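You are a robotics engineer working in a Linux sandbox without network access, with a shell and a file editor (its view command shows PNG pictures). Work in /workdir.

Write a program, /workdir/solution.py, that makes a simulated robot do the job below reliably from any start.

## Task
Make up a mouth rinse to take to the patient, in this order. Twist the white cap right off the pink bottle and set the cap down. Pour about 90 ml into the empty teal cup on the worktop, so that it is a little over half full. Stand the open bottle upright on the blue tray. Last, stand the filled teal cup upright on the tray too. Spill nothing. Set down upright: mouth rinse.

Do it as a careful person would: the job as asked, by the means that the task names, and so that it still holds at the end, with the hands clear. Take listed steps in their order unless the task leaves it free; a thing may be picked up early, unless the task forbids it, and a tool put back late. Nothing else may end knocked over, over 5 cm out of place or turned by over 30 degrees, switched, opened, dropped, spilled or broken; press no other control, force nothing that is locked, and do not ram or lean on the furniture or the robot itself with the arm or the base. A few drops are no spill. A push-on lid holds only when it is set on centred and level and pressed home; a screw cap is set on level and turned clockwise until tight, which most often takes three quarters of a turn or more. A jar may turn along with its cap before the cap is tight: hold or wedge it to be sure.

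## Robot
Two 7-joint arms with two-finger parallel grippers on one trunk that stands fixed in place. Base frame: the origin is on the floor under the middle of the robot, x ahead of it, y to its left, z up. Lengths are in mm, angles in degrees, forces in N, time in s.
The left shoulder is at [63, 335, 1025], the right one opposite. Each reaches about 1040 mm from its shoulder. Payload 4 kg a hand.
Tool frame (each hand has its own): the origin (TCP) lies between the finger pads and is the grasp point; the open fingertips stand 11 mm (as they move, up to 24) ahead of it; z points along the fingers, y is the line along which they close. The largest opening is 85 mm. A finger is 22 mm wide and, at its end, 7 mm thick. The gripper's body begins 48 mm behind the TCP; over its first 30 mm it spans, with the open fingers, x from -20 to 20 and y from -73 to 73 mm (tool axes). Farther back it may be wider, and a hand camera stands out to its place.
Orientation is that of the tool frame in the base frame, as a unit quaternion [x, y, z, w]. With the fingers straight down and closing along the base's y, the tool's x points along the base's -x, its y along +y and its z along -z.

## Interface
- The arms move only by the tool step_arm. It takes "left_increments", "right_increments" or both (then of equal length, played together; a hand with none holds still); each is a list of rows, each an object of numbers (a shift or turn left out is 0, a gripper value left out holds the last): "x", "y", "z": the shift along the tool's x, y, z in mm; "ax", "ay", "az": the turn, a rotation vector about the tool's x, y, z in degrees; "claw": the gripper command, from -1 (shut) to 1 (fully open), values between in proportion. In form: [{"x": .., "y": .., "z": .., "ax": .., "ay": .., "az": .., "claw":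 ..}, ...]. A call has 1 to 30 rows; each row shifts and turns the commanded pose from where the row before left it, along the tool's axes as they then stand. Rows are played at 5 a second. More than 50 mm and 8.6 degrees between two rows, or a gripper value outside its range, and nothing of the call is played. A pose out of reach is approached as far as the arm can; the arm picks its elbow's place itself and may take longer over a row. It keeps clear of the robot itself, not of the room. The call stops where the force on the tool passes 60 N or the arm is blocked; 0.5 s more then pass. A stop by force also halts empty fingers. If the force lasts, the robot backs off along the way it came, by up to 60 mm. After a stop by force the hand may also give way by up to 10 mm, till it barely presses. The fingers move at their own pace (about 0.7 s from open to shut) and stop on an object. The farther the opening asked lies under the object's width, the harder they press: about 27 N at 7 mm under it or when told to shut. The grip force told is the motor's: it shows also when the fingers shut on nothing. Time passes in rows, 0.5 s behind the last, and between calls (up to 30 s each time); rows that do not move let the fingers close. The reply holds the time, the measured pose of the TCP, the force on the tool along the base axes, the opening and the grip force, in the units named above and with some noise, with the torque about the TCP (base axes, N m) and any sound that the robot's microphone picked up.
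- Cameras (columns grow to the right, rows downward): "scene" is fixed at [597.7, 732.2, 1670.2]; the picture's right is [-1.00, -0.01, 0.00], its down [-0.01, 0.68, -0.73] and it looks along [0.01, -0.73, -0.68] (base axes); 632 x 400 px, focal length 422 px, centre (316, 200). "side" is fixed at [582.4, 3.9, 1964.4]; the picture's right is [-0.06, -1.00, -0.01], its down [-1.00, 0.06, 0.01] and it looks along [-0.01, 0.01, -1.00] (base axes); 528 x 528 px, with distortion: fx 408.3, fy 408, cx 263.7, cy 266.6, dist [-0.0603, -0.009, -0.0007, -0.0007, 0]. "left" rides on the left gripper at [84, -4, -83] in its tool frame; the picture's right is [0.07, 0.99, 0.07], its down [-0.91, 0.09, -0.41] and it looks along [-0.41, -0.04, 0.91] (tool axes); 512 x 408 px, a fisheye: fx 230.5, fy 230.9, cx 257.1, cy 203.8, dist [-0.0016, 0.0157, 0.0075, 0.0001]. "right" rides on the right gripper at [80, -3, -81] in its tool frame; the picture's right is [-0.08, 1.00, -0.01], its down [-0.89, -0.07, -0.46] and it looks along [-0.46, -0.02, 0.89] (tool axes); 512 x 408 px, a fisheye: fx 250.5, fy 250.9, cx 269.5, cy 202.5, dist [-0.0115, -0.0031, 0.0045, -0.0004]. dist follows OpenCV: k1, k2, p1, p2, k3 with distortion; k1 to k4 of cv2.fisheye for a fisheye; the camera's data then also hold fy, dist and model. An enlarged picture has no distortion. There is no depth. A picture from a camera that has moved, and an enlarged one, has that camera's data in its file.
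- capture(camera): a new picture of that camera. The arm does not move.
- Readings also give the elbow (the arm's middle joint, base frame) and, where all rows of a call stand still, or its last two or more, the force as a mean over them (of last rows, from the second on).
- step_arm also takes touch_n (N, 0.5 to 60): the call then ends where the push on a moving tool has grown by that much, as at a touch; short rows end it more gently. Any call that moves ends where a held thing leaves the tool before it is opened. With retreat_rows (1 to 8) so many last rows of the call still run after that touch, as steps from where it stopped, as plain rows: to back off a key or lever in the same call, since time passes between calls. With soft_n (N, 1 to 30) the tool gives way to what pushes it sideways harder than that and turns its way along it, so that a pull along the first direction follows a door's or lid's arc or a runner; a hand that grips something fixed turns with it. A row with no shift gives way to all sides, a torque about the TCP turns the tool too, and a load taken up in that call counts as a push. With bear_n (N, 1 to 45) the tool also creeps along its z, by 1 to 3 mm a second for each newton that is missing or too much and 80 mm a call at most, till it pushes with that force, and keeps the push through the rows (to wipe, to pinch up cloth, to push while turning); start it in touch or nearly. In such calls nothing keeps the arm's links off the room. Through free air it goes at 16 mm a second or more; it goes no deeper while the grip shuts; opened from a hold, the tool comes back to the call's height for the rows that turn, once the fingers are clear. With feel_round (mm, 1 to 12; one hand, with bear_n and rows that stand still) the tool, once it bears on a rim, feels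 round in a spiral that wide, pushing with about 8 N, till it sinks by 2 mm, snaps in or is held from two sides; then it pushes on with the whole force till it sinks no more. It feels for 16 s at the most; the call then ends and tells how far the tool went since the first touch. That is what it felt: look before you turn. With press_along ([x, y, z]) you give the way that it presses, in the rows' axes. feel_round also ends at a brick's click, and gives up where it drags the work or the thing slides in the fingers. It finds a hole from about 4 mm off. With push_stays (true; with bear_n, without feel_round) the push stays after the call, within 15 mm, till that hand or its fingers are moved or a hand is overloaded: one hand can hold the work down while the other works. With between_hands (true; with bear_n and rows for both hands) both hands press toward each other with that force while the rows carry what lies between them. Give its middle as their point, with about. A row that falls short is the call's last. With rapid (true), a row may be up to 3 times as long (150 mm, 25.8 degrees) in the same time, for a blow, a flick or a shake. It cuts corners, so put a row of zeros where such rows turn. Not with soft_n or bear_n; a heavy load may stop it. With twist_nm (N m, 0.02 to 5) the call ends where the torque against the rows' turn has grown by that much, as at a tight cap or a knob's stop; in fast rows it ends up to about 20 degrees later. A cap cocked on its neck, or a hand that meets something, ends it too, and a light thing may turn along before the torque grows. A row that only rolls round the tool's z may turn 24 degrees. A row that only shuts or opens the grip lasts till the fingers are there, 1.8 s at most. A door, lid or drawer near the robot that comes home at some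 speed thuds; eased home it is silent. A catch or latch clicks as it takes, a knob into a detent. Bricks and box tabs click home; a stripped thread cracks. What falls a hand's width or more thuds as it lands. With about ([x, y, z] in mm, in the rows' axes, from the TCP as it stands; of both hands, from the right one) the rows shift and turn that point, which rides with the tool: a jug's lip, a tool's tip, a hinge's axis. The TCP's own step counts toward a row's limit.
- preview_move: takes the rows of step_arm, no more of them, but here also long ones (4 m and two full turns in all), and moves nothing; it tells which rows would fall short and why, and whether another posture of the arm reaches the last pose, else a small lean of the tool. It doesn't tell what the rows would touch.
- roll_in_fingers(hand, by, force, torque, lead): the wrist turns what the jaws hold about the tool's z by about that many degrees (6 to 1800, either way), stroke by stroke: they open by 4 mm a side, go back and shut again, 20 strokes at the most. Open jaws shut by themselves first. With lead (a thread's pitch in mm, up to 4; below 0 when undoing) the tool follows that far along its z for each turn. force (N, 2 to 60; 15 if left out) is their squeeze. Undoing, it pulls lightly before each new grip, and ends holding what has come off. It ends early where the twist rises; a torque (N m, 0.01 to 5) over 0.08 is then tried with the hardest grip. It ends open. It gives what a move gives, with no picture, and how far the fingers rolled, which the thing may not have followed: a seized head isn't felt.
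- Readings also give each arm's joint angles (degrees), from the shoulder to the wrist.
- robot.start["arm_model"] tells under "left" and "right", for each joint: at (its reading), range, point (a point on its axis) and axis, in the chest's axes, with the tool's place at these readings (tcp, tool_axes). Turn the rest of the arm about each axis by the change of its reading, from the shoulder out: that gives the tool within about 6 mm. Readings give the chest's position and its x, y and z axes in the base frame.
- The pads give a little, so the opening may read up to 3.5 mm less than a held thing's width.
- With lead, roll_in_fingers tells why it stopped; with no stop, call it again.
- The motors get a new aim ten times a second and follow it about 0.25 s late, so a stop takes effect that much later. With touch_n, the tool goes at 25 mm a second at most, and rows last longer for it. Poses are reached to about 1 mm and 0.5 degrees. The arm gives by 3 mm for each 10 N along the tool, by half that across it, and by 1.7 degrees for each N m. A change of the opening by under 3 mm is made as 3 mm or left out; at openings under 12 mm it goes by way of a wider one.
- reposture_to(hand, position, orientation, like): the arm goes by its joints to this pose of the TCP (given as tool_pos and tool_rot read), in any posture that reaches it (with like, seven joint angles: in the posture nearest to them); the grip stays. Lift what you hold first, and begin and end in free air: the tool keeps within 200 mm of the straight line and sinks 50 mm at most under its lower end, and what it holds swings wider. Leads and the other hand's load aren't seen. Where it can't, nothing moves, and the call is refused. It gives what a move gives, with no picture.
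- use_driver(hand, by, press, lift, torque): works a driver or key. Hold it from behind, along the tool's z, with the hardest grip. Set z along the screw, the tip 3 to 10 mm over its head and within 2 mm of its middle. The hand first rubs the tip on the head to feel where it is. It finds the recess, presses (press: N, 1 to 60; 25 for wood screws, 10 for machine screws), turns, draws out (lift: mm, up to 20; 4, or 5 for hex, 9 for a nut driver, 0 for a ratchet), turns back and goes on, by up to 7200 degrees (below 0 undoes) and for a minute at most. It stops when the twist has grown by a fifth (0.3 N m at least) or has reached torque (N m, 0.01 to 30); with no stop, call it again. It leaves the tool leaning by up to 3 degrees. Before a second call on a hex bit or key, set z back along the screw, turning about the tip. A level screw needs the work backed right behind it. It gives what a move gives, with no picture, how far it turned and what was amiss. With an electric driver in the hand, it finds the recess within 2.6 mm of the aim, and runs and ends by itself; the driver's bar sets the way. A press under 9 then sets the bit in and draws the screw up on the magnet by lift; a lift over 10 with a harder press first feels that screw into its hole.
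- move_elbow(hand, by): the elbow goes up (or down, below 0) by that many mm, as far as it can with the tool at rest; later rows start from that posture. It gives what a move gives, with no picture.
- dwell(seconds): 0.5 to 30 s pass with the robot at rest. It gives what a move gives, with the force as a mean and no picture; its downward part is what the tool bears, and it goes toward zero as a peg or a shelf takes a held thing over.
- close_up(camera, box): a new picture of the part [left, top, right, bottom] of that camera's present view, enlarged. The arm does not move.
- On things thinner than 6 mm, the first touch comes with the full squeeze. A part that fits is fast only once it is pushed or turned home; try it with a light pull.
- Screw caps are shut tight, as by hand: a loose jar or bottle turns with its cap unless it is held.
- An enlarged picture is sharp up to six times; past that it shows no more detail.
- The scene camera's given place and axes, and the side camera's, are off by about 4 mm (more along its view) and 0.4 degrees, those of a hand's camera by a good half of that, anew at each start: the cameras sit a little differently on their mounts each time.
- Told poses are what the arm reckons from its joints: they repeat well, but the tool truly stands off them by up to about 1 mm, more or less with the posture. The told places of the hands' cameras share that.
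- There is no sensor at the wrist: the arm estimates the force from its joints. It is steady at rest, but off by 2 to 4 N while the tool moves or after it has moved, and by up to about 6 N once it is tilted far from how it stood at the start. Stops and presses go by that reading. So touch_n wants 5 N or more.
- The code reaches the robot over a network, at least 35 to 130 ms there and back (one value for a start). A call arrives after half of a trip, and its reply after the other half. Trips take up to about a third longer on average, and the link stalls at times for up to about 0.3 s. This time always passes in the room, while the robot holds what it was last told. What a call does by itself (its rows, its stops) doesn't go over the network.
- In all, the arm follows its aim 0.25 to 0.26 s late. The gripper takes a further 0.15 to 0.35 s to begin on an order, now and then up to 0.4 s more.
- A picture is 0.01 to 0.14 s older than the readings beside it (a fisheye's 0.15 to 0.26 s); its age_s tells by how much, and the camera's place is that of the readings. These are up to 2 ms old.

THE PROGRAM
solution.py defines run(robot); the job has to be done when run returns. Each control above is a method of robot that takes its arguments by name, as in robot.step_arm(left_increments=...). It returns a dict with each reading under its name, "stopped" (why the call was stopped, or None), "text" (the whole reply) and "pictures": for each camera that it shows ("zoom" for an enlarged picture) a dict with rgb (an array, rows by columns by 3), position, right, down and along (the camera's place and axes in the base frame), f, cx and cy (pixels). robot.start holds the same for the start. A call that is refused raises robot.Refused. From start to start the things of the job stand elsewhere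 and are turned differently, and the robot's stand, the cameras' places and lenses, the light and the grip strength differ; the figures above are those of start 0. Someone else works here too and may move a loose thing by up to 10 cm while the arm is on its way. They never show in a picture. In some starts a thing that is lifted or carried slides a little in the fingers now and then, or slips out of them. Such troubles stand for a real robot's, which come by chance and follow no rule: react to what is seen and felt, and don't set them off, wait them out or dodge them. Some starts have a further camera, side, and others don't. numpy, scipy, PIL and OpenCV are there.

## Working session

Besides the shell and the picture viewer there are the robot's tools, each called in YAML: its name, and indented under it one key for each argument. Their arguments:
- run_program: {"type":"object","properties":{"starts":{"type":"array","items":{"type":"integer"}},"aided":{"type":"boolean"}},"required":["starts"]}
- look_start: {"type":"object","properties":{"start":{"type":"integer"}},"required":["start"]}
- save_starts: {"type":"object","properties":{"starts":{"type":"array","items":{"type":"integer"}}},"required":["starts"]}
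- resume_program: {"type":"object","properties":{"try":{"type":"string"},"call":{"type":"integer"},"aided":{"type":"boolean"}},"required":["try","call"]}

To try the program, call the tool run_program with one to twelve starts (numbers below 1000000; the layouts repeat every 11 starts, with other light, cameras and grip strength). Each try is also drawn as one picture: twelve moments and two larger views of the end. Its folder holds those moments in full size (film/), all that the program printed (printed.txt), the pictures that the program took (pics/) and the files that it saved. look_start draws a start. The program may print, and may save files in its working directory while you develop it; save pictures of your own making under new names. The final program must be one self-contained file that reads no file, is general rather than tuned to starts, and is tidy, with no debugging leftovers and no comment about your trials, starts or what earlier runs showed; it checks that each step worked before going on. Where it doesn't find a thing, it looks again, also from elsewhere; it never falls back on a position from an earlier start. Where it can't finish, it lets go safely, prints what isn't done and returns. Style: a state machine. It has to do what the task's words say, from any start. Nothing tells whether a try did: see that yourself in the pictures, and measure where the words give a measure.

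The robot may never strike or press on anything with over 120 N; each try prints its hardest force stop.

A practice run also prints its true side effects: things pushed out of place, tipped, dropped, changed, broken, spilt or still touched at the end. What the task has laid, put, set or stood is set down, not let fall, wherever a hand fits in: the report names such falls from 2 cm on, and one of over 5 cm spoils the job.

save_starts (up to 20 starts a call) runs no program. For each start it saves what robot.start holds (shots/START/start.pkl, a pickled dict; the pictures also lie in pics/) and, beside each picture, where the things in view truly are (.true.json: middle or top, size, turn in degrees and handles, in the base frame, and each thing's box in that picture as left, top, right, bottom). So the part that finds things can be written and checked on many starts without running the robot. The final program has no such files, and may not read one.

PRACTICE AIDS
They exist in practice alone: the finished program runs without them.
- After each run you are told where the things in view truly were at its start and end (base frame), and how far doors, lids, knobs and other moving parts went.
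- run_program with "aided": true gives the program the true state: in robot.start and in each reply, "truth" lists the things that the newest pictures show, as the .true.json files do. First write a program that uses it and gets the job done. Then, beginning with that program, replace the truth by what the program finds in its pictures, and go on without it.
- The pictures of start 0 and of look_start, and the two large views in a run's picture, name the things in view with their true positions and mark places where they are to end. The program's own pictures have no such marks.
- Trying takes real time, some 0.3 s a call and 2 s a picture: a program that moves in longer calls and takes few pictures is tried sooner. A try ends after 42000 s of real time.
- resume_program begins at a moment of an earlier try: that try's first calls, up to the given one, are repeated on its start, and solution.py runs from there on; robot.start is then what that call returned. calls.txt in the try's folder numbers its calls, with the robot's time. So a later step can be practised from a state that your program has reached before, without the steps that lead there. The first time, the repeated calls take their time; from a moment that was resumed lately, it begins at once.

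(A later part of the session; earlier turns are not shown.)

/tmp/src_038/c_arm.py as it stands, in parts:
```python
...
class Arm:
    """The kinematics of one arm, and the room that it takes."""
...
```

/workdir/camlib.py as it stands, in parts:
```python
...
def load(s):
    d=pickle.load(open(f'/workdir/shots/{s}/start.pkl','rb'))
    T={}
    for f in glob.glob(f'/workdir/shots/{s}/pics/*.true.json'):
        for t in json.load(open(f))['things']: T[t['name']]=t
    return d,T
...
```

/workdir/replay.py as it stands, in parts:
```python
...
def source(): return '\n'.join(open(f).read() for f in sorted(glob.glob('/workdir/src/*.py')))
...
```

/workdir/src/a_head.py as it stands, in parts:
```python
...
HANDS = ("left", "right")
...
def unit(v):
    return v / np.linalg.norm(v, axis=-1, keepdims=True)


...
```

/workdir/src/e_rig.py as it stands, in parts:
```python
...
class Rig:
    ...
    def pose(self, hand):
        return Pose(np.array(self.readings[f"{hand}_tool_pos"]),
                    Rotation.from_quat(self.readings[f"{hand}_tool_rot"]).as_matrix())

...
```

```bash
cd /workdir && cat src/c_arm.py src/d_plan.py | tail -n +331
```

```text
                options.append((score + goal.score - 0.05 * twist, hand, grip, start, goal))
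        best, most, tries, viable = None, -np.inf, 0, {}
        for score, hand, grip, start, goal in sorted(options, key=lambda option: -option[0]):
            if score <= most or tries >= (6 if best else 12):
                break
            if id(goal) not in viable:
                viable[id(goal)] = self.viable(hand, thing, goal)
            if not viable[id(goal)]:
                continue
            tries += 1
            cost, route = self.route(hand, thing, grip, start, goal.pose)
            if score - cost <= most:
                continue
            poses = [] if hold else self.way_in(compose(start, grip))
            poses += [compose(pose, grip) for pose in route] + goal.tail
            for joints in [self.arms[hand].joints] if hold else self.arms[hand].postures(poses[0]):
                trail = self.follow(hand, joints, poses, [thing])
                if trail and (goal.sequel is None or goal.sequel(goal, trail[-len(goal.tail):])):
                    best, most = Leg(hand, grip, start, joints, route, goal), score - cost
                    break
        return best

    def free_spots(self, radius, ignore=()):
        """Bare places on the worktop, with a merit for the room round them."""
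        scene = self.scene
        spots = MAP[::6, ::6].reshape(-1, 3) + scene.top * UP
        spots = spots[(scene.inside_edges(spots) > radius + 25) & (scene.tray.outside(spots) > radius + 20)]
        room = scene.clearance(np.insert(spots + 60 * UP, 3, 0, axis=1)[:, None], ignore) - radius
        if scene.cap is not None:
            room = np.minimum(room, flat_distance(spots, scene.cap) - radius)
        return spots[room > 45], 0.15 * np.minimum(room[room > 45] - 130, 0)

    def reaches(self, thing, goals):
        """Whether any of the goals would do, if only the thing could be brought there."""
        return any(self.viable(hand, thing, goal) for hand in HANDS for grip in grips(thing) for goal in goals(hand, grip))

    def relay(self, thing, onward, hold=None):
        """A leg to a place on the worktop that is handy for both hands and at which onward() holds."""
        @cache
        def leads_on(*foot):
            with supposing(thing, np.array(foot)):
                return onward()

        def goals(hand, grip):
            return self.set_downs(hand, thing, grip, spots[best], merit[best], lambda goal, _: leads_on(*goal.pose.p))[:4]

        spots, merit = self.free_spots(thing.radius, [thing])
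        merit -= 0.2 * np.max([flat_distance(spots, arm.shoulder) for arm in self.arms.values()], axis=0)
        best = np.argsort(-merit)[:60]
        return self.leg(thing, goals, hold)

    # -- uncapping

    def over(self, hand, tops):
        """Fingers straight down at these places, with the wrist in the middle of its turn."""
        outward = tops - self.arms[hand].shoulder
        azimuths = np.degrees(np.arctan2(outward[..., 1], outward[..., 0]))
        return compose(standing(tops, azimuths), Pose(CAP_GRIP * UP, aim(0, 90)))

    def uncapping(self, hand, holder):
        """How this hand comes down on the cap, given the spheres of the arm that holds the bottle."""
        bottle = self.scene.bottle
        on = self.over(hand, bottle.foot + bottle.height * UP)
        poses = [shifted(on, 100 * (UP - on.R[:, 0])), shifted(on, CAP_HOVER * UP), on]
        visit = self.visit(hand, poses, [bottle], holder)
        return visit and self.cap_way(hand, visit.joints, poses[1], holder) and visit

    def fetching(self, place):
        """How a hand comes down on a cap that lies on the worktop."""
        for hand in sorted(HANDS, key=lambda hand: -SIDE[hand] * place[1]):
            on = self.over(hand, place + CAP_HEIGHT * UP)
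            visit = self.visit(hand, [shifted(on, 200 * UP - 100 * on.R[:, 0]), shifted(on, 120 * UP), shifted(on, 20 * UP)])
            if visit:
                return visit
        return None

    def stations(self, hand, grip):
        """Goals where this hand holds the standing bottle and the other reaches its cap from above."""
        bottle, other = self.scene.bottle, OTHER[hand]

        def uncaps(goal, trail):
            with supposing(bottle, goal.pose.p):
                return self.uncapping(other, self.arms[hand].body(trail[0]))

        if grip.p[2] > WORKING_GRIP:
            return []
        spots, merit = self.free_spots(bottle.radius, [bottle])
        if self.scene.tray.outside(bottle.foot) > bottle.radius:
            spots, merit = np.vstack([spots, [*bottle.foot[:2], self.scene.top]]), np.append(merit, 5)
        room = self.room(other, self.over(other, spots + (bottle.height + CAP_HOVER) * UP), [bottle])
        keep = room > ENOUGH
        merit += room + np.max([goal.score - 0.04 * flat_distance(spots, goal.pose.p) for goal in self.pourings(hand, grip)]
                               + [np.full(len(spots), -25)], axis=0)
        merit -= 0.2 * np.clip(flat_distance(self.scene.tray.foot, self.arms[hand].shoulder) - 850, 0, 100)
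        return self.set_downs(hand, bottle, grip, spots[keep], merit[keep], uncaps) if keep.any() else []

    def cap_way(self, hand, joints, start, holder):
        """The tool's poses that take the cap from over the bottle down to a bare place."""
        spots, merit = self.free_spots(CAP_RADIUS + 10)
        down = self.over(hand, spots + CAP_HEIGHT * UP)
        high = Pose(down.p * (1, 1, 0) + start.p[2] * UP, down.R)
        room = np.minimum(self.room(hand, shifted(down, 20 * UP), (), holder), self.room(hand, high, (), holder))
        scores = (room + merit - 0.05 * flat_distance(spots, start.p) + 0.1 * np.minimum(self.scene.inside_edges(spots), 160)
                  + 0.08 * np.minimum(flat_distance(spots, self.scene.cup.foot), 280))
        for i in best_few(np.where(room > ENOUGH, scores, -np.inf), down, 8):
            poses = [Pose(high.p[i], high.R[i]), Pose(down.p[i], down.R[i])]
            if self.follow(hand, joints, [poses[0], shifted(poses[1], 20 * UP)], (), holder):
                return poses
        return None

    # -- pouring

    def tilted(self, azimuth, side, tilts, grip):
        """The bottle's poses at these tilts: its lip comes over the cup and stays as low as it can."""
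        bottle, cup = self.scene.bottle, self.scene.cup
        R = Rotation.from_rotvec(np.radians(side * tilts)[:, None] * heading(azimuth)).as_matrix() @ turn(UP, azimuth)
        short = LIP_SHORT + 100 * np.maximum(1 - tilts / TILT_OVER_CUP, 0)
        lip = bottle.scale * np.array([0, -side * MOUTH_RADIUS, BOTTLE_HEIGHT])
        poses = Pose(cup.foot + cup.height * UP - short[:, None] * side * heading(azimuth - 90) - R @ lip, R)
        spheres = np.concatenate([placed(skin(bottle, 2, 12), poses), placed(HAND, compose(poses, grip))], axis=1)
        beside = flat_distance(spheres[..., :3], cup.foot) - spheres[..., 3] - cup.radius
        floor = np.maximum(self.scene.ground(spheres) + 12, cup.foot[2] + cup.height + 6 - 8 * np.maximum(beside - 4, 0))
        rise = (floor + spheres[..., 3] - spheres[..., 2]).max(axis=1)
        return shifted(poses, rise[:, None] * UP), rise

    def pourings(self, hand, grip):
        """Goals beside the cup from which this hand can pour while the other one watches."""
        bottle, cup, goals = self.scene.bottle, self.scene.cup, []

        def watched(goal, trail):
            return self.watch(hand, grip, goal.tail, trail)

        if grip.p[2] > WORKING_GRIP:
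            return []
        for azimuth, side in itertools.product(AZIMUTHS, (1, -1)):
            askew = abs(azimuth - azimuth_of(cup.foot - 120 * side * heading(azimuth - 90) - self.arms[hand].shoulder))
            if askew > 60:
                continue
            poses, rise = self.tilted(azimuth, side, TILTS, grip)
            tool = compose(poses, grip)
            room = min(self.room(hand, tool, [bottle, cup]).min(), AMPLE - 2 * self.strain(hand, bottle, tool).max(),
                       self.scene.clearance(placed(skin(bottle), poses), [bottle, cup]).min())
            inside = self.scene.inside_edges(poses.p[0])
            lookouts = room > ENOUGH and inside > -60 and self.lookouts(OTHER[hand], poses, self.arms[hand].sketch(tool)[0])
            if lookouts:
                score = room + lookouts[0][0] - 0.2 * askew - 0.6 * np.interp(78, TILTS, rise) + 0.2 * min(inside - 35, 0)
                goals.append(Goal(score, Pose(poses.p[0], poses.R[0]), list(map(Pose, *tool)), watched))
        return sorted(goals, key=lambda goal: -goal.score)[:10]

    def lookouts(self, hand, bottles, pourer):
        """Scores and tool poses for looking into the cup past the bottle's neck, clear of the pouring arm."""
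        bottle, cup, found = self.scene.bottle, self.scene.cup, []
        swept = np.concatenate([placed(skin(bottle, 60, 6), bottles), pourer], axis=1)[::2].reshape(-1, 4)
        aside = np.arange(-120.0, 121, 10)
        ways = standing(cup.foot + cup.height * UP, azimuth_of(bottles.p[0] - cup.foot) + aside)
        for distance, dip in LOOKOUTS:
            R = aim(0, dip - CAMERA_DIP)
            poses = compose(ways, Pose(-distance * aim(0, dip)[:, 2] - R @ CAMERA_PLACE, R))
            room = np.minimum(self.room(hand, poses, [bottle], swept), self.room(hand, self.hover(poses), [bottle], swept))
            sight = np.array([(*(-far * aim(0, dip)[:, 2]), 28 * (1 - far / distance)) for far in range(20, distance, 20)])
            room *= spacing(placed(sight, ways), pourer[TILTS >= TILT_OVER_CUP].reshape(-1, 4)) > 0
            scores = np.where(room > 15, 0.5 * room - 0.1 * np.abs(np.abs(aside) - 55) - 0.08 * distance, -np.inf)
            found += [(scores[i], Pose(poses.p[i], poses.R[i])) for i in best_few(scores, poses, 2, (1000, 12))]
            if len(found) > 2:
                break
        return sorted(found, key=lambda lookout: -lookout[0])

    def watch(self, pourer, grip, path, trail):
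        """How the other hand gets its camera over the cup, given the pouring hand's poses and joints."""
        bottles = compose(Pose(*map(np.array, zip(*path))), inverse(grip))
        bodies = np.array([self.arms[pourer].body(joints) for joints in trail])
        for _, pose in self.lookouts(OTHER[pourer], bottles, bodies):
            visit = self.visit(OTHER[pourer], [self.hover(pose), pose], [self.scene.bottle], bodies.reshape(-1, 4))
            if visit:
                return visit
        return None

    # -- the tray

    def tray_spots(self, thing):
        tray = self.scene.tray
        spots = plane_grid(np.arange(-80, 81, 20), np.arange(-30, 31, 15), TRAY_FLOOR).reshape(-1, 3)
        spots = tray.foot + tray.scale * spots @ tray.R.T
        room = self.scene.clearance(np.insert(spots + 60 * UP, 3, 0, axis=1)[:, None], [thing]) - thing.radius
        merit = 0.5 * (np.minimum(-tray.outside(spots), 72) + np.minimum(room, 40))
        keep = (room > 12) & (self.scene.inside_edges(spots) > 30)
        return spots[keep], merit[keep]

    def can_stand(self, thing):
        """Whether the ground under the thing is flat and free."""
        scene, place = self.scene, np.array([[*thing.foot[:2], self.scene.top + 60, 0]])
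        return thing.radius < min(abs(scene.tray.outside(thing.foot) + 4) - 10, scene.inside_edges(thing.foot),
                                  scene.clearance(place, [thing]))

    def refuge(self, thing):
        """The thing upright over the nearest place where it can stand."""
        place = thing.foot
        if not self.can_stand(thing):
            spots = np.vstack([self.free_spots(thing.radius, [thing])[0], self.tray_spots(thing)[0]])
            place = spots[np.argmin(flat_distance(spots, place))]
        return standing(np.array([*place[:2], thing.foot[2]]), azimuth_of(thing.R[:, 0]))

    def cup_places(self, hand, grip):
        cup = self.scene.cup
        spots, merit = self.tray_spots(cup)
        return self.set_downs(hand, cup, grip, spots, merit) if len(spots) else []

    def bottle_places(self, hand, grip):
        """Goals on the tray that leave room to take the cup and a good place for it."""
        bottle, cup = self.scene.bottle, self.scene.cup
        spots, merit = self.tray_spots(bottle)
        merit[flat_distance(spots, self.scene.tray.foot) < 55] = -np.inf
        for i in np.flatnonzero(np.isfinite(merit)):
            with supposing(bottle, spots[i]):
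                taking = max(self.stands(other, cup, grips(cup)[0], cup.foot)[0].max() for other in HANDS)
                leaving = [goal.score for other in HANDS for goal in self.cup_places(other, grips(cup)[0])]
            merit[i] += taking + 1.5 * max(leaving, default=-np.inf)
        return self.set_downs(hand, bottle, grip, spots, merit) if len(spots) else []
```

run_program:
  starts: [53,54,55,56,57,58]
  aided: true

```text
start 53: the program ran to its end; ended at 345 s after 328 calls; force stops 0; side effects: none; picture: runs/048_start53/film.png
truly, at the start (base frame, mm): mouth rinse bottle middle [756.0, -6.0, 954.0], turned -51.0 degrees; rinse cup middle [743.0, -335.0, 900.0], turned 34.0 degrees; instrument tray middle [777.0, 395.0, 869.0], turned -26.0 degrees; lid middle [756.0, -6.0, 1043.0], turned -51.0 degrees
truly, at the end (base frame, mm): mouth rinse bottle middle [805.0, 410.0, 958.0], turned -1.0 degrees; rinse cup middle [689.0, 415.0, 904.0], turned 74.0 degrees; instrument tray middle [777.0, 395.0, 869.0], turned -26.0 degrees; lid middle [630.0, -500.0, 868.0], turned 80.0 degrees
truly, parts that move: surgical motor test button slides from 0 (shut) to 3 (open) mm: -0 at the start, -0 to -0 on the way, -0 at the end; deep cabinet top drawer slides from 0 (shut) to 360 (open) mm: 0 at the start, 0 to 0 on the way, 0 at the end; exam trolley top drawer slides from 0 (shut) to 310 (open) mm: 0 at the start, 0 to 0 on the way, 0 at the end; exam trolley fourth drawer slides from 0 (shut) to 310 (open) mm: 0 at the start, 0 to 0 on the way, 0 at the end; exam trolley third drawer slides from 0 (shut) to 310 (open) mm: 0 at the start, 0 to 0 on the way, 0 at the end
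STAND_BOTTLE: the bottle no longer stands where it stood
OFFER: something has been moved meanwhile
BOTTLE_TO_TRAY: something has been moved meanwhile
CUP_TO_TRAY: the cup no longer stands where it stood
Done, with 84 ml in the cup.

start 54: the program ran to its end; ended at 418 s after 388 calls; force stops 0; side effects: none; picture: runs/048_start54/film.png
truly, at the start (base frame, mm): mouth rinse bottle middle [911.0, 14.0, 943.0], turned -70.0 degrees; rinse cup middle [727.0, -7.0, 890.0], turned -75.0 degrees; instrument tray middle [660.0, 464.0, 859.0], turned -180.0 degrees
truly, at the end (base frame, mm): mouth rinse bottle middle [720.0, 452.0, 947.0], turned -14.0 degrees; rinse cup middle [602.0, 451.0, 894.0], turned -46.0 degrees; instrument tray middle [660.0, 464.0, 859.0], turned -180.0 degrees
truly, parts that move: surgical motor test button slides from 0 (shut) to 3 (open) mm: -0 at the start, -0 to -0 on the way, -0 at the end; surgical motor power switch turns from -25 (shut) to 25 (open) degrees: -25 at the start, -25 to -25 on the way, -25 at the end; deep cabinet top drawer slides from 0 (shut) to 354 (open) mm: 0 at the start, 0 to 0 on the way, 0 at the end; exam trolley top drawer slides from 0 (shut) to 305 (open) mm: 0 at the start, 0 to 0 on the way, 0 at the end; exam trolley fourth drawer slides from 0 (shut) to 305 (open) mm: 0 at the start, 0 to 0 on the way, 0 at the end; exam trolley third drawer slides from 0 (shut) to 305 (open) mm: 0 at the start, 0 to 0 on the way, 0 at the end
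STAND_BOTTLE: the bottle no longer stands where it stood
Letting go: the left arm has no free way
OFFER: something has been moved meanwhile
BOTTLE_TO_TRAY: something has been moved meanwhile
CUP_TO_TRAY: the cup no longer stands where it stood
Done, with 89 ml in the cup.

start 55: the program ran to its end; ended at 333 s after 329 calls; force stops 0; side effects: none; picture: runs/048_start55/film.png
truly, at the start (base frame, mm): mouth rinse bottle middle [904.0, -62.0, 979.0], turned -151.0 degrees; rinse cup middle [768.0, -129.0, 924.0], turned -26.0 degrees; instrument tray middle [794.0, 177.0, 892.0], turned -131.0 degrees
truly, at the end (base frame, mm): mouth rinse bottle middle [869.0, 218.0, 983.0], turned -64.0 degrees; rinse cup middle [766.0, 120.0, 928.0], turned -92.0 degrees; instrument tray middle [795.0, 177.0, 892.0], turned -131.0 degrees; lid middle [600.0, -471.0, 891.0], turned 8.0 degrees
truly, parts that move: surgical motor test button slides from 0 (shut) to 3 (open) mm: -0 at the start, -0 to -0 on the way, -0 at the end; deep cabinet top drawer slides from 0 (shut) to 369 (open) mm: 0 at the start, 0 to 0 on the way, 0 at the end; exam trolley top drawer slides from 0 (shut) to 318 (open) mm: 0 at the start, 0 to 0 on the way, 0 at the end; exam trolley fourth drawer slides from 0 (shut) to 318 (open) mm: 0 at the start, 0 to 0 on the way, 0 at the end
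STAND_BOTTLE: the left arm has no free way
OFFER: something has been moved meanwhile
BOTTLE_TO_TRAY: something has been moved meanwhile
CUP_TO_TRAY: the cup no longer stands where it stood
Done, with 86 ml in the cup.

start 56: the program ran to its end; ended at 364 s after 317 calls; force stops 0; side effects: none; picture: runs/048_start56/film.png
truly, at the start (base frame, mm): mouth rinse bottle middle [790.0, 0.0, 976.0], turned 158.0 degrees; rinse cup middle [710.0, -290.0, 921.0], turned -101.0 degrees; instrument tray middle [620.0, 266.0, 889.0], turned -88.0 degrees
truly, at the end (base frame, mm): mouth rinse bottle middle [647.0, 349.0, 980.0], turned -159.0 degrees; rinse cup middle [605.0, 204.0, 925.0], turned -87.0 degrees; instrument tray middle [620.0, 266.0, 889.0], turned -88.0 degrees; lid middle [600.0, -470.0, 888.0], turned 4.0 degrees
truly, parts that move: surgical motor test button slides from 0 (shut) to 3 (open) mm: -0 at the start, -0 to -0 on the way, -0 at the end; deep cabinet top drawer slides from 0 (shut) to 368 (open) mm: 0 at the start, 0 to 0 on the way, 0 at the end; exam trolley top drawer slides from 0 (shut) to 317 (open) mm: 0 at the start, 0 to 0 on the way, 0 at the end; exam trolley fourth drawer slides from 0 (shut) to 317 (open) mm: 0 at the start, 0 to 0 on the way, 0 at the end
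STAND_BOTTLE: the bottle no longer stands where it stood
OFFER: something has been moved meanwhile
BOTTLE_TO_TRAY: something has been moved meanwhile
CUP_TO_TRAY: the cup no longer stands where it stood
Done, with 88 ml in the cup.

start 57: the program ran to its end; ended at 376 s after 344 calls; force stops 0; side effects: none; picture: runs/048_start57/film.png
truly, at the start (base frame, mm): mouth rinse bottle middle [834.0, -225.0, 944.0], turned 22.0 degrees; rinse cup middle [603.0, -11.0, 891.0], turned -23.0 degrees; instrument tray middle [844.0, 337.0, 859.0], turned -133.0 degrees; lid middle [834.0, -225.0, 1034.0], turned 22.0 degrees
truly, at the end (base frame, mm): mouth rinse bottle middle [857.0, 411.0, 948.0], turned 86.0 degrees; rinse cup middle [813.0, 285.0, 895.0], turned -11.0 degrees; instrument tray middle [844.0, 337.0, 859.0], turned -133.0 degrees
truly, parts that move: surgical motor test button slides from 0 (shut) to 3 (open) mm: -0 at the start, -0 to -0 on the way, -0 at the end; deep cabinet top drawer slides from 0 (shut) to 360 (open) mm: 0 at the start, 0 to 0 on the way, 0 at the end; exam trolley top drawer slides from 0 (shut) to 310 (open) mm: 0 at the start, 0 to 0 on the way, 0 at the end; exam trolley fourth drawer slides from 0 (shut) to 310 (open) mm: 0 at the start, 0 to 0 on the way, 0 at the end; exam trolley third drawer slides from 0 (shut) to 310 (open) mm: 0 at the start, 0 to 0 on the way, 0 at the end
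STAND_BOTTLE: the bottle no longer stands where it stood
STAND_BOTTLE: reposture_to was refused: it found no way there; nothing moved
OFFER: something has been moved meanwhile
BOTTLE_TO_TRAY: something has been moved meanwhile
CUP_TO_TRAY: the cup no longer stands where it stood
Done, with 90 ml in the cup.

start 58: the program ran to its end; ended at 378 s after 329 calls; force stops 0; side effects: none; picture: runs/048_start58/film.png
truly, at the start (base frame, mm): mouth rinse bottle middle [661.0, -2.0, 935.0], turned 46.0 degrees; rinse cup middle [743.0, -354.0, 882.0], turned 27.0 degrees; instrument tray middle [775.0, 349.0, 851.0], turned -126.0 degrees; lid middle [661.0, -2.0, 1023.0], turned 116.0 degrees
truly, at the end (base frame, mm): mouth rinse bottle middle [810.0, 330.0, 939.0], turned 75.0 degrees; rinse cup middle [707.0, 322.0, 886.0], turned 60.0 degrees; instrument tray middle [775.0, 349.0, 851.0], turned -126.0 degrees
truly, parts that move: surgical motor test button slides from 0 (shut) to 3 (open) mm: -0 at the start, -0 to -0 on the way, -0 at the end; exam trolley top drawer slides from 0 (shut) to 305 (open) mm: 0 at the start, 0 to 0 on the way, 0 at the end; deep cabinet top drawer slides from 0 (shut) to 354 (open) mm: 0 at the start, 0 to 0 on the way, 0 at the end; corner cupboard door turns from 0 (shut) to 92 (open) degrees: 0 at the start, 0 to 0 on the way, 0 at the end; exam trolley fourth drawer slides from 0 (shut) to 305 (open) mm: 0 at the start, 0 to 0 on the way, 0 at the end; exam trolley third drawer slides from 0 (shut) to 305 (open) mm: 0 at the start, 0 to 0 on the way, 0 at the end
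STAND_BOTTLE: the bottle no longer stands where it stood
OFFER: something has been moved meanwhile
BOTTLE_TO_TRAY: something has been moved meanwhile
CUP_TO_TRAY: the cup no longer stands where it stood
Done, with 99 ml in the cup.
```

```bash
cd /workdir; cat lg.sh; for s in 54 55 57; do echo "--- $s"; grep -v seen runs/048_start$s/log.txt | cut -c1-190 | head -24; done
```

```text
#!/bin/bash
# lg.sh RUNGLOB: short digest of the logs
for d in runs/$1; do echo "--- $d $(cat $d/printed.txt | tr '\n' ';' | cut -c1-300)"; grep -E "==|pour |STOP|SOUND" $d/log.txt | grep -v "come off its" | cut -c1-250 | awk '/==/{printf "%s ",substr($NF,1,5); next} {print}'; echo; done
--- 54
[  0.0 #0] == survey
[ 12.6 #12]  loc tray [657.8 465.1 848.6] s0.997 sc:0.82 si:1.00 le:0.97 ri:0.96  err [-2.2  1.1] foot -2.4 top -1.5 tilt 0
[ 12.6 #16]  loc bottle [912.3  14.  847.8] s0.999 sc:0.94 si:0.66 le:0.90 ri:0.93  err [1.3 0. ] foot -3.2 top 0.7 tilt 0
[ 12.6 #20]  loc cup [728.5  -7.4 848. ] s1.003 sc:0.97 si:0.86 le:0.93 ri:0.92  err [ 1.5 -0.4] foot -3.0 top -1.1 tilt 0
[ 23.4 #26] == stand_bottle
[ 23.4 #26] FAKE bottle really moved by [ 87. -28.  -0.]
[ 23.4 #26]  leg bottle left h79 (826,42,877|-70) (700,165,877|-55) (600,-80,877|-40) > (600,-80,848|-40)
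[ 42.0 #32]  loc bottle [910.3  15.6 848.1] s0.996 le:0.64  err [-0.7  1.6] foot -2.9 top 0.4 tilt 0
[ 42.0 #32] == stand_bottle
[ 42.0 #36]  leg bottle left h79 (910,16,862|-50) (700,220,862|-45) (600,-80,862|-40) > (600,-80,848|-40)
[ 51.0 #40]  loc bottle [910.5  15.3 848. ] s0.996 le:0.56  err [-0.5  1.3] foot -3.0 top 0.3 tilt 0
[ 53.5 #42]  loc bottle [910.5  14.7 846.8] s0.997 le:0.91  err [-0.5  0.7] foot -4.2 top -0.8 tilt 0
[ 76.8 #70]   touch True dz 1.2 [-0.9, -0.7, 0.4]
[ 76.8 #70] == uncap
[114.1 #77] STOP roll_in_fingers it has come off its thread and is still held
[114.1 #77] roll ['fingers rolled: -350.0', 'strokes: 3', 'stopped: it has come off its thread and is still held'] [[1.0, -0.9, -1.5], [-0.4, -1.9, -0.8]]
[123.4 #81] == lay_cap
[130.8 #84]   touch True dz 3.2 [-1.8, -1.7, 2.6]
[143.8 #93]  cap [ 660. -290.  871.] [660.0, -289.0, 858.0] [None, None, array([ 661.30410642, -291.37066876,  846.82203127])]
[143.8 #93] == offer
[143.8 #93] FAKE cup really moved by [ 20. -65.  -0.]
[143.8 #93]  leg bottle left h79 (600,-79,861|-40) (590,110,861|-50) (709,183,861|0) > (709,183,859|0)
[157.1 #114]  loc cup [725.9  -9.  846.8] s1.004 sc:0.61 si:0.84 le:1.00 ri:0.92  err [-1.1 -2. ] foot -4.2 top -2.3 tilt 0
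[162.5 #119]   touch True dz 1.0 [0.0, -1.3, 0.5]
--- 55
[  0.0 #0] == survey
[ 12.7 #12]  loc tray [795.9 181.2 877.6] s1.040 sc:0.80 si:1.00 le:0.79 ri:0.99  err [1.9 4.2] foot -4.4 top -4.7 tilt 0
[ 12.7 #16]  loc bottle [909.2 -58.3 877. ] s1.034 sc:0.94 si:- le:0.96 ri:0.78  err [5.2 3.7] foot -5.0 top -3.6 tilt 0
[ 12.7 #20]  loc cup [ 771.2 -127.   876. ] s1.043 sc:0.96 si:0.83 le:0.99 ri:0.94  err [3.2 2. ] foot -6.0 top -5.0 tilt 0
[ 23.0 #26] == stand_bottle
[ 23.0 #26] FAKE bottle really moved by [55.  6. -0.]
[ 23.0 #26]  leg bottle left h83 (847,-62,905|-70) (700,55,905|-60) (630,-290,905|-50) > (630,-290,876|-50)
[ 34.3 #31] == stand_bottle
[ 34.3 #37]  loc bottle [908.  -59.6 876.1] s1.038 sc:0.90 si:- le:0.95 ri:0.76  err [4.  2.4] foot -5.9 top -3.7 tilt 0
[ 34.3 #38]  leg bottle left h83 (900,-56,905|-50) (700,0,905|-50) (630,-290,905|-50) > (630,-290,876|-50)
[ 50.7 #42]  loc bottle [902.8 -66.3 876.1] s1.038 le:0.52  err [-1.2 -4.3] foot -5.9 top -3.7 tilt 0
[ 53.2 #44]  loc bottle [904.3 -64.9 877.9] s1.037 le:0.85  err [ 0.3 -2.9] foot -4.1 top -2.1 tilt 0
[ 75.4 #75]   touch True dz 0.1 [0.4, -0.7, -0.8]
[ 75.4 #75] == uncap
[112.9 #82] STOP roll_in_fingers it has come off its thread and is still held
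[112.9 #82] roll ['fingers rolled: -350.0', 'strokes: 3', 'stopped: it has come off its thread and is still held'] [[0.2, -1.1, -2.5], [0.1, -1.7, -1.9]]
[122.1 #86] == lay_cap
[129.6 #89]   touch True dz 3.7 [-0.2, -1.6, 1.0]
[141.7 #98]  cap [ 600. -470.  902.] [600.0, -471.0, 891.0] [None, None, array([ 602.95261389, -476.21204586,  877.88348121])]
[141.7 #98] == offer
[141.7 #98] FAKE cup really moved by [-96.   4.  -0.]
[141.7 #98]  leg bottle left h85 (630,-290,892|-50) (755,-55,892|-30) (888,-7,892|-10) > (888,-7,890|-10)
[153.8 #123]  loc cup [899.1 -87.4 877.9] s1.042 sc:- si:0.80 le:- ri:0.94  err [3.1 1.6] foot -4.1 top -3.1 tilt 0
[159.2 #128]   touch True dz -1.0 [-1.0, -0.1, 0.9]
--- 57
[  0.0 #0] == survey
[ 13.1 #12]  loc tray [842.1 339.6 849.6] s1.013 sc:0.80 si:1.00 le:0.84 ri:0.97  err [-1.9  2.6] foot -0.4 top -0.2 tilt 0
[ 13.1 #16]  loc bottle [ 833.9 -223.1  848.6] s1.012 sc:0.92 si:0.72 le:0.94 ri:0.91  err [-0.1  1.9] foot -1.4 top 0.8 tilt 0
[ 13.1 #20]  loc cup [601.5  -8.9 849.7] s1.018 sc:0.91 si:0.72 le:0.92 ri:0.90  err [-1.5  2.1] foot -0.3 top 0.8 tilt 0
[ 23.3 #26] == stand_bottle
[ 23.3 #26] FAKE bottle really moved by [52. 28. -0.]
[ 23.3 #26]  leg bottle left h80 (781,-251,864|-30) (630,-230,864|-40) > (630,-230,850|-40)
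[ 35.5 #32]  loc bottle [ 834.9 -221.6  849.7] s1.010 le:0.66  err [0.9 3.4] foot -0.3 top 1.6 tilt 0
[ 42.2 #34] == stand_bottle
[ 42.2 #37]  leg bottle left h80 (824,-214,864|-20) (630,-230,864|-40) > (630,-230,850|-40)
[ 44.9 #38] == stand_bottle
[ 44.9 #41]  leg bottle left h80 (824,-214,864|-20) (630,-230,864|-40) > (630,-230,850|-40)
[ 54.4 #45]  loc bottle [ 834.8 -221.7  849.7] s1.010 le:0.54  err [0.8 3.3] foot -0.3 top 1.7 tilt 0
[ 56.9 #47]  loc bottle [ 835.4 -222.2  848.4] s1.011 le:0.96  err [1.4 2.8] foot -1.6 top 0.4 tilt 0
[ 70.4 #63]   touch True dz 0.7 [-5.3, -2.3, -2.8]
[ 70.4 #63] == uncap
[107.9 #70] STOP roll_in_fingers it has come off its thread and is still held
[107.9 #70] roll ['fingers rolled: -350.0', 'strokes: 3', 'stopped: it has come off its thread and is still held'] [[-4.8, -4.0, -1.1], [-1.0, 0.9, -1.0]]
[117.1 #74] == lay_cap
[124.7 #76]   touch True dz 1.6 [0.1, 1.8, 1.2]
[137.2 #85]  cap [ 570. -620.  872.] [569.0, -619.0, 858.0] [array([ 564.716022  , -617.74698932,  848.39106481]), None, array([ 564.716022  , -617.74698932,  848.39106481])]
[137.2 #85] == offer
[137.2 #85] FAKE cup really moved by [ 8. 61. -0.]
[137.2 #85]  leg bottle left h80 (631,-230,877|-40) (810,-220,877|-40) (675,26,877|-40) > (675,26,860|-40)
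```

```bash
cd /workdir && cat replay.py rd.py; grep -h ' pour ' runs/048*/log.txt | cut -c1-300; grep -n -i refus runs/048_start57/calls.txt runs/046_start30/calls.txt | cut -c1-400
```

```text
"""replay(run, upto=None, cur=False) -> (job, namespace): re-runs a try offline from its replies.pkl up to a call"""
import pickle,glob,cv2,numpy as np
class End(BaseException): pass
class Fake:
    class Refused(Exception): pass
    def __init__(s,run,upto):
        s.start,s.rec=pickle.load(open(f'{run}/replies.pkl','rb')); s.i=0; s.upto=upto or len(s.rec)
        n=sum(len(r['pictures']) for _,_,r in s.rec); s.files=[f for f in sorted(glob.glob(f'{run}/pics/*.png')) if '/000_' not in f][:n]; s.k=0
    def __getattr__(s,name):
        def f(**k):
            while s.i<s.upto and s.rec[s.i][2].get('dev'): s.k+=len(s.rec[s.i][2]['pictures']); s.i+=1
            if s.i>=s.upto: raise End()
            c,a,r=s.rec[s.i]
            if c!=name or a.get('camera')!=k.get('camera'): print('diverged at',s.i,c,name); raise End()
            s.i+=1
            for p in r['pictures'].values(): s.file=s.files[s.k]; p['rgb']=cv2.imread(s.file)[:,:,::-1].copy(); s.k+=1; s.pic=p
            return r
        return f
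def source(): return '\n'.join(open(f).read() for f in sorted(glob.glob('/workdir/src/*.py')))
def replay(run,upto=None,cur=False):
    run=glob.glob(f'/workdir/runs/{run}')[0]; ns={}
    exec(open(f'{run}/solution.py').read().split('# ================= DEV')[0],ns)
    views=[]; look=ns['Worker'].look
    def spy(self,*a,**k):
        v=look(self,*a,**k)
        if v: v.file=self.rig.robot.file; v.call=self.rig.robot.i; views.append(v)
        return v
    ns['Worker'].look=spy; ns['views']=views
    job=ns['Job'](Fake(run,upto))
    try: job.run()
    except End: pass
    if cur:  # go on with the present sources
        exec(source(),ns)
        for o in (job,job.rig,job.scene,job.planner,*job.scene.things,*job.rig.arms.values(),*views): o.__class__=ns[type(o).__name__]
        for v in views:
            v.masks={}
            for k in('balanced','hsv','black','lit'): v.__dict__.pop(k,None)
    return job,ns
import pickle,sys,glob
st,rec=pickle.load(open(glob.glob(f'runs/{sys.argv[1]}/replies.pkl')[0],'rb'))
for i in range(int(sys.argv[2])-1,int(sys.argv[3])):
    c,k,r=rec[i]
    if 'time_s' not in r: print(i+1,c,k); continue
    h=k.get('hand') or next((x.split('_')[0] for x in k if 'incr' in x),'left'); rows=k.get(h+'_increments',[])
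    print(i+1,c,h,len(rows),[round((x['claw']+1)*42.5,1) for x in rows if 'claw' in x],'t',r['time_s'],r[h+'_tool_pos'],'w',r[h+'_width'],r[h+'_grip_force'],'F',r[h+'_ft_force'],r[h+'_joint angles'] if len(sys.argv)>4 else '',r['stopped'] or '')
[225.5 #223]  pour 86.3:0 87.5:4 88.9:9 90.5:19 91.6:33 93.1:50 93.3:67 79.3:84
[261.9 #264]  pour 86.2:0 87.5:2 89.2:17 89.1:14 91.4:25 92.7:48 92.9:63 79.2:79 80.7:79 82.1:79 83.6:79 85.2:79 86.6:79 87.9:79 89.6:79 90.9:79 92.9:81 78.4:89
[242.3 #251]  pour 85.8:0 87.8:21 88.5:10 89.6:25 91.5:40 92.0:57 92.6:73 78.3:86
[246.5 #228]  pour 85.8:0 87.4:24 88.7:10 89.5:26 91.1:35 92.3:51 93.0:72 79.3:88
[264.1 #262]  pour 87.4:0 89.2:21 90.1:15 91.8:31 93.1:46 93.5:63 93.8:76 80.3:90
[245.9 #225]  pour 86.2:0 87.1:28 88.6:14 89.9:15 91.5:41 92.2:54 93.4:66 94.6:90 80.4:99grep: runs/046_start30/calls.txt: No such file or directory
```

```bash
cd /workdir && python rd.py 048_start57 26 46 j | cut -c1-220; ls runs/048_start57 | head; sed -n 36,48p runs/048_start57/calls.txt | cut -c1-330; echo; python rd.py 048_start55 20 42 j | cut -c1-220;  echo; python rd.py 048_start54 26 40 j | cut -c1-220
```

```text
26 capture {'camera': 'right'}
27 reposture_to right 0 [] t 27.2 [400.0, -399.8, 1239.8] w 85.2 0.1 F [1.0, 1.1, 0.0] [-35.7, -15.7, 1.3, 95.9, -29.6, 76.2, 53.1] 
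28 step_arm right 2 [] t 28.1 [400.3, -400.2, 1239.7] w 85.2 0.0 F [0.9, 1.2, 0.0] [-35.7, -15.6, 1.3, 95.8, -29.6, 76.2, 53.2] 
29 step_arm left 2 [85.0] t 29.1 [616.1, 557.8, 1200.2] w 85.2 0.1 F [-1.5, -1.2, -1.8] [-39.6, 21.6, 0.5, 66.0, -37.9, 72.3, 65.1] 
30 reposture_to left 0 [] t 34.5 [713.1, -212.2, 1149.2] w 85.2 0.0 F [-5.5, -3.5, -1.7] [45.7, 40.1, 1.2, 76.9, -42.9, -21.8, 37.5] 
31 step_arm left 2 [] t 35.5 [713.2, -212.2, 1149.9] w 85.2 0.1 F [-5.8, -2.9, -1.1] [45.3, 40.1, 0.5, 77.2, -42.0, -22.5, 36.7] 
32 capture {'camera': 'left'}
33 reposture_to left 0 [] t 41.3 [399.5, 400.2, 1240.0] w 85.2 0.2 F [-2.5, -2.4, -1.1] [-35.2, -15.7, 1.6, 95.7, -29.4, 76.3, 52.9] 
34 step_arm left 2 [] t 42.2 [399.9, 400.2, 1240.0] w 85.2 0.0 F [-2.7, -2.4, -0.9] [-35.2, -15.6, 1.6, 95.7, -29.4, 76.3, 52.8] 
35 close_up {'camera': 'scene', 'box': [131, 170, 342, 382]}
36 close_up {'camera': 'scene', 'box': [268, 77, 397, 205]}
37 close_up {'camera': 'scene', 'box': [315, 157, 428, 271]}
38 step_arm left 2 [85.0] t 44.9 [399.9, 400.1, 1240.0] w 85.2 0.0 F [-2.5, -2.4, -1.1] [-35.2, -15.6, 1.6, 95.7, -29.4, 76.3, 52.8] 
39 close_up {'camera': 'scene', 'box': [131, 170, 342, 382]}
40 close_up {'camera': 'scene', 'box': [268, 77, 397, 205]}
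41 close_up {'camera': 'scene', 'box': [315, 157, 428, 271]}
42 step_arm left 2 [85.0] t 47.5 [399.9, 400.1, 1240.0] w 85.2 0.1 F [-2.3, -2.4, -1.0] [-35.2, -15.6, 1.6, 95.7, -29.4, 76.3, 52.8] 
43 reposture_to left 0 [] t 53.4 [760.8, -194.7, 1149.7] w 85.2 0.1 F [-4.5, -3.6, -1.4] [45.8, 45.1, 1.3, 66.8, -67.9, -26.1, 60.0] 
44 step_arm left 2 [] t 54.4 [761.0, -194.6, 1149.5] w 85.2 0.0 F [-4.6, -4.2, -2.1] [46.1, 45.3, 1.5, 66.5, -69.1, -26.6, 60.8] 
45 capture {'camera': 'left'}
46 step_arm left 9 [] t 56.9 [761.4, -194.8, 952.3] w 85.2 0.0 F [-4.5, -1.8, -0.7] [43.6, 61.4, -3.6, 73.7, -39.5, -43.1, 30.2] 
calls.txt
film
film.png
log.txt
pics
printed.txt
replies.pkl
solution.py
36 42.4 s close_up
37 42.4 s close_up
38 44.9 s step_arm
39 45.0 s close_up
40 45.0 s close_up
41 45.1 s close_up
42 47.5 s step_arm
43 53.4 s reposture_to
44 54.4 s step_arm
45 54.4 s capture
46 56.9 s step_arm
47 56.9 s capture
48 59.1 s step_arm

20 close_up {'camera': 'right', 'box': [155, 28, 235, 108]}
21 reposture_to left 0 [] t 18.9 [628.8, 536.3, 1225.1] w 85.2 0.1 F [-0.8, -0.7, 1.0] [-36.3, 20.7, -0.2, 62.6, -34.6, 72.6, 58.0] 
22 step_arm left 2 [] t 19.9 [629.1, 536.5, 1226.5] w 85.2 0.0 F [-0.3, 0.3, 0.5] [-36.8, 21.0, -0.4, 62.1, -35.3, 73.2, 58.5] 
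23 capture {'camera': 'left'}
24 reposture_to right 0 [] t 22.1 [561.7, -560.3, 1226.0] w 85.2 0.1 F [0.5, -0.3, -1.7] [-41.7, 12.4, 0.9, 73.9, -35.2, 69.9, 59.2] 
25 step_arm right 2 [] t 23.0 [561.5, -560.2, 1226.2] w 85.2 0.1 F [1.8, -0.7, -2.6] [-42.0, 12.2, 0.8, 74.5, -35.9, 69.5, 59.8] 
26 capture {'camera': 'right'}
27 reposture_to right 0 [] t 29.1 [400.1, -399.5, 1240.3] w 85.2 0.0 F [1.9, -0.8, -3.2] [-39.3, -15.8, -0.9, 96.0, -30.9, 76.6, 54.4] 
28 step_arm right 2 [] t 30.0 [400.5, -400.7, 1239.5] w 85.2 0.0 F [1.1, -0.6, -2.7] [-39.3, -15.2, -1.0, 95.4, -30.6, 77.2, 54.0] 
29 step_arm left 2 [85.0] t 31.0 [628.8, 536.4, 1226.7] w 85.2 0.2 F [-0.8, 0.3, -0.2] [-36.8, 21.0, -0.4, 62.1, -35.3, 73.2, 58.5] 
30 reposture_to left 0 [] t 33.4 [399.7, 399.5, 1240.3] w 85.2 0.1 F [-0.2, -0.1, 0.0] [-36.9, -15.9, 0.6, 96.0, -30.1, 76.2, 53.3] 
31 step_arm left 2 [] t 34.3 [399.7, 400.3, 1239.9] w 85.2 0.1 F [-0.5, -0.3, -0.2] [-36.7, -15.6, 0.7, 95.6, -29.8, 76.6, 53.8] 
32 close_up {'camera': 'scene', 'box': [120, 149, 364, 393]}
33 close_up {'camera': 'scene', 'box': [178, 89, 348, 259]}
34 close_up {'camera': 'scene', 'box': [178, 89, 348, 259]}
35 close_up {'camera': 'side', 'box': [263, 107, 509, 352]}
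36 close_up {'camera': 'left', 'box': [296, 0, 447, 94]}
37 close_up {'camera': 'right', 'box': [101, 0, 267, 114]}
38 close_up {'camera': 'scene', 'box': [240, 122, 362, 244]}
39 step_arm left 2 [85.0] t 40.0 [399.7, 400.3, 1239.9] w 85.2 0.1 F [-0.4, -0.1, -0.1] [-36.7, -15.6, 0.7, 95.6, -29.8, 76.5, 53.8] 
40 reposture_to left 0 [] t 49.8 [857.5, 1.1, 1176.1] w 85.2 0.1 F [1.6, -1.2, -1.3] [8.4, 46.6, -1.3, 58.8, 88.4, -39.6, -78.2] 
41 step_arm left 2 [] t 50.7 [857.1, -0.1, 1175.1] w 85.2 0.1 F [1.0, -1.4, -1.2] [8.2, 46.9, -1.7, 58.7, 87.9, -40.0, -77.5] 
42 capture {'camera': 'left'}

26 capture {'camera': 'right'}
27 reposture_to right 0 [] t 29.4 [399.5, -400.3, 1240.2] w 85.3 0.1 F [2.0, -1.9, -0.6] [-35.3, -15.7, 1.7, 95.8, -29.5, 76.3, 53.1] 
28 step_arm right 2 [] t 30.4 [400.1, -399.9, 1240.2] w 85.3 0.1 F [1.8, -1.8, -0.3] [-35.3, -15.7, 1.6, 95.8, -29.5, 76.2, 53.0] 
29 step_arm left 2 [85.0] t 31.4 [533.1, 657.1, 1198.0] w 85.3 0.0 F [-0.5, -0.7, 0.5] [-53.7, 20.5, 0.7, 67.8, -39.5, 76.3, 71.6] 
30 reposture_to left 0 [] t 41.0 [799.1, 116.1, 1147.6] w 85.3 0.1 F [1.4, -0.6, 0.6] [-6.4, 52.7, 0.5, 51.6, 96.4, -75.0, -77.9] 
31 step_arm left 2 [] t 42.0 [800.1, 116.3, 1148.7] w 85.3 0.1 F [2.2, -0.9, 0.5] [-6.4, 52.8, 0.6, 51.1, 96.5, -75.0, -78.2] 
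32 capture {'camera': 'left'}
33 close_up {'camera': 'scene', 'box': [161, 191, 414, 400]}
34 close_up {'camera': 'scene', 'box': [151, 85, 299, 233]}
35 close_up {'camera': 'scene', 'box': [233, 117, 344, 229]}
36 close_up {'camera': 'side', 'box': [299, 234, 478, 413]}
37 step_arm left 2 [85.0] t 47.9 [800.1, 116.3, 1148.5] w 85.3 0.1 F [2.2, -0.8, 0.6] [-6.4, 52.8, 0.6, 51.2, 96.4, -75.0, -78.1] 
38 reposture_to left 0 [] t 50.0 [860.0, 76.3, 1147.5] w 85.3 0.0 F [0.6, -1.0, 0.2] [2.1, 47.4, 0.7, 62.7, 84.8, -47.8, -72.0] 
39 step_arm left 2 [] t 51.0 [858.9, 75.8, 1149.1] w 85.3 0.1 F [0.4, -1.1, -0.6] [2.1, 47.1, 0.7, 62.9, 84.8, -47.8, -72.0] 
40 capture {'camera': 'left'}
```

```bash
cd /workdir && cat mc.py tp.py
```

```text
# Monte Carlo of the planner: python mc.py seed0 seed1
import copy,traceback
exec(open('tp.py').read().split("if __name__=='__main__':\n    for s in map")[0])
L=(0,1,2,3,4,5,6,7,8,10,20); B={}
def scene(seed):
    rng=np.random.default_rng(seed); s=L[seed%11]
    if s not in B: sc,_,D=build(s); B[s]=sc,D['start']
    base,start=B[s]
    while True:
        sc=copy.deepcopy(base)
        for t in sc.things:
            t.foot=t.foot+rng.uniform(20,110)*heading(rng.uniform(0,360))*(0.6 if t is sc.tray else 1)
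        sc.tray.R=turn(UP,rng.uniform(-40,40))@sc.tray.R
        ok=all(sc.inside_edges(t.foot)>50 and sc.tray.outside(t.foot)>50 and sc.clearance(np.array([[*(t.foot+60*UP),0]]),[t])>55 for t in (sc.bottle,sc.cup))
        pts=sc.tray.foot+sc.tray.points[::40]@sc.tray.R.T
        if ok and sc.inside_edges(pts).min()>0 and sc.clearance(np.insert(pts+60*UP,3,0,axis=1))>5: return s,sc,start
if __name__=='__main__':
  for seed in range(int(sys.argv[1]),int(sys.argv[2])) if sys.argv[1]!='=' else map(int,sys.argv[2:]):
    s,sc,start=scene(seed); d=' '.join('%s(%d,%d)'%(t.name[0],*t.foot[:2]) for t in sc.things); log=[]; t0=time.time()
    try: ok=sim(sc,start,log)
    except Exception: ok=False; log.append(traceback.format_exc()[-300:].replace('\n',' '))
    print(seed,s,ok,'%.0fs'%(time.time()-t0),d,' | '.join(log),flush=True)
import sys,time,pickle,os
exec(open('tv.py').read().split("if __name__")[0])
exec(open('src/c_arm.py').read()+open('src/d_plan.py').read())
def fmt(p): return '(%d,%d|%d)'%(p.p[0],p.p[1],azimuth_of(p.R[:,0]))
def sim(sc,start,log):
    arms={h:Arm(h,start) for h in HANDS}; P=Planner(sc,arms); st={'hold':None}
    def do(thing,leg,tag):
        hold=st['hold']; a=arms[leg.hand]
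        poses=([] if hold else P.way_in(compose(leg.start,leg.grip)))+[compose(p,leg.grip) for p in leg.route]+leg.goal.tail[:1]
        a.joints=P.follow(leg.hand,leg.joints,poses,[thing])[-1]
        log.append('%s:%s h%d %s>%s%s L%d s%d'%(tag,leg.hand[0],leg.grip.p[2],'' if hold else fmt(leg.start),fmt(leg.route[1])+'>' if len(leg.route)>2 else '',fmt(leg.goal.pose),leg.route[0].p[2]-sc.top+.5 if leg.route else 0,leg.goal.score))
        thing.foot,thing.R=np.array(leg.goal.pose.p),leg.goal.pose.R; st['hold']=Hold(leg.hand,thing,leg.grip)
    def deliver(thing,goals,tag):
        leg=st['hold'] and P.leg(thing,goals,st['hold'])
        if not leg and not P.reaches(thing,goals): log.append('UNREACH '+tag); return None
        if not leg and st['hold']:
            if thing.foot[2]>sc.level(thing.foot)+3 or not P.leg(thing,goals):
                l=P.relay(thing,lambda:P.leg(thing,goals),st['hold'])
                if not l: log.append('NO putdown'); return None
                do(thing,l,'down')
            st['hold']=None
        leg=leg or P.leg(thing,goals)
        if not leg:
            l=P.relay(thing,lambda:P.leg(thing,goals))
            if not l: log.append('NO '+tag); return None
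            do(thing,l,'relay'); st['hold']=None; leg=P.leg(thing,goals)
        do(thing,leg,tag); return leg
    leg=deliver(sc.bottle,P.stations,'station')
    if not leg: return False
    hb=arms[leg.hand].body(arms[leg.hand].joints); v=P.uncapping(OTHER[leg.hand],hb)
    if not v: log.append('NO uncap'); return False
    w=P.cap_way(v.hand,v.joints,v.poses[1],hb); sc.cap=w[1].p; log.append('cap'+fmt(w[1]))
    leg=deliver(sc.bottle,P.pourings,'pour')
    if not leg:
        st['hold']=None; l=P.relay(sc.cup,lambda:P.reaches(sc.bottle,P.pourings))
        if not l: return False
        do(sc.cup,l,'movecup'); st['hold']=None; leg=deliver(sc.bottle,P.pourings,'pour')
        if not leg: return False
    v=P.watch(leg.hand,leg.grip,leg.goal.tail,P.follow(leg.hand,arms[leg.hand].joints,leg.goal.tail,[sc.bottle]))
    if not v: log.append('NO watch'); return False
    p=v.poses[1]; log.append('watch(%d,%d,%d|%d)'%(*p.p[:2],p.p[2]-sc.top,azimuth_of(p.R[:,2])))
    if not deliver(sc.bottle,P.bottle_places,'btray'): return False
    st['hold']=None
    return bool(deliver(sc.cup,P.cup_places,'ctray'))
if __name__=='__main__':
    for s in map(int,sys.argv[1:]) if sys.argv[1:] else (0,1,2,3,4,5,6,7,8,10,20):
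        sc,full,D=build(s); log=[]; t0=time.time(); ok=sim(sc,D['start'],log); print(s,ok,'%.0fs'%(time.time()-t0),' | '.join(log),flush=True)
```

```bash
cd /workdir && cat > rp.py <<'E'
import pickle,glob,sys,numpy as np
from replay import source
exec(source())
rows=[]
for d in sorted(glob.glob('runs/04[578]*/replies.pkl')):
    st,rec=pickle.load(open(d,'rb')); arms={h:Arm(h,st) for h in HANDS}; last=st
    for i,(c,k,r) in enumerate(rec):
        if c=='reposture_to':
            h=k['hand']; a=np.array(last[h+'_joint angles']); b=np.array(r[h+'_joint angles'])
            P=np.array([arms[h].pose(j).p for j in np.linspace(a,b,21)])
            u=unit(P[-1]-P[0]); t=np.clip((P-P[0])@u,0,np.linalg.norm(P[-1]-P[0])); dev=np.linalg.norm(P-P[0]-t[:,None]*u,axis=1).max()
            sink=min(P[0,2],P[-1,2])-P[:,2].min()
            rows.append((dev,sink,np.abs(a-b).max(),r['time_s']-last['time_s'],np.abs(b-k['like']).max(),d.split('/')[1],i+1))
        if 'left_joint angles' in r: last=r
print(len(rows))
for key in (0,1,4):
    for x in sorted(rows,key=lambda x:-x[key])[:8]: print(np.round(x[:5],1),*x[5:])
    print()
E
python rp.py
```

```text
404
[4.029e+02 0.000e+00 1.357e+02 9.400e+00 3.000e-01] 048_start55 138
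[355.3   0.  132.    9.8   1.3] 048_start55 40
[343.5   0.  151.3   9.6   0.5] 048_start54 30
[326.3   0.  151.3   8.6   1. ] 047_start30 87
[326.1   0.  151.    8.4   0.6] 045_start30 79
[309.8   0.  145.8  11.6   3.7] 047_start45 229
[305.5   0.  133.    8.4   0.4] 048_start56 118
[285.6   0.  108.4   6.4   3.2] 047_start43 322

[197.5 182.2 120.1  11.8   1.1] 047_start52 258
[185.5 172.  116.8   6.9   2.1] 047_start30 272
[127.4  40.3 106.6   6.1   3.5] 045_start36 33
[138.3  39.5 108.3   7.    2.4] 048_start58 30
[126.   38.9 106.    6.1   2. ] 045_start25 33
[126.5  38.4 106.4   6.1   2.1] 047_start47 33
[149.3  35.5 102.7   5.9   1.9] 045_start42 33
[131.7  30.2 102.6   5.9   1.5] 048_start56 30

[252.3   0.   83.6   5.3  15.3] 047_start52 30
[40.2  0.  69.6  4.4 14.6] 047_start45 232
[254.3   0.   84.2   5.3  12.5] 045_start30 30
[261.1   0.   83.1   5.7  10.8] 045_start41 30
[174.7   0.   88.7   5.6   8.7] 045_start40 263
[256.9   0.   84.2   5.2   8.2] 047_start30 30
[28.6  0.  45.8  4.   6.9] 045_start38 100
[17.6  0.  41.4  3.5  6.3] 048_start56 134
```

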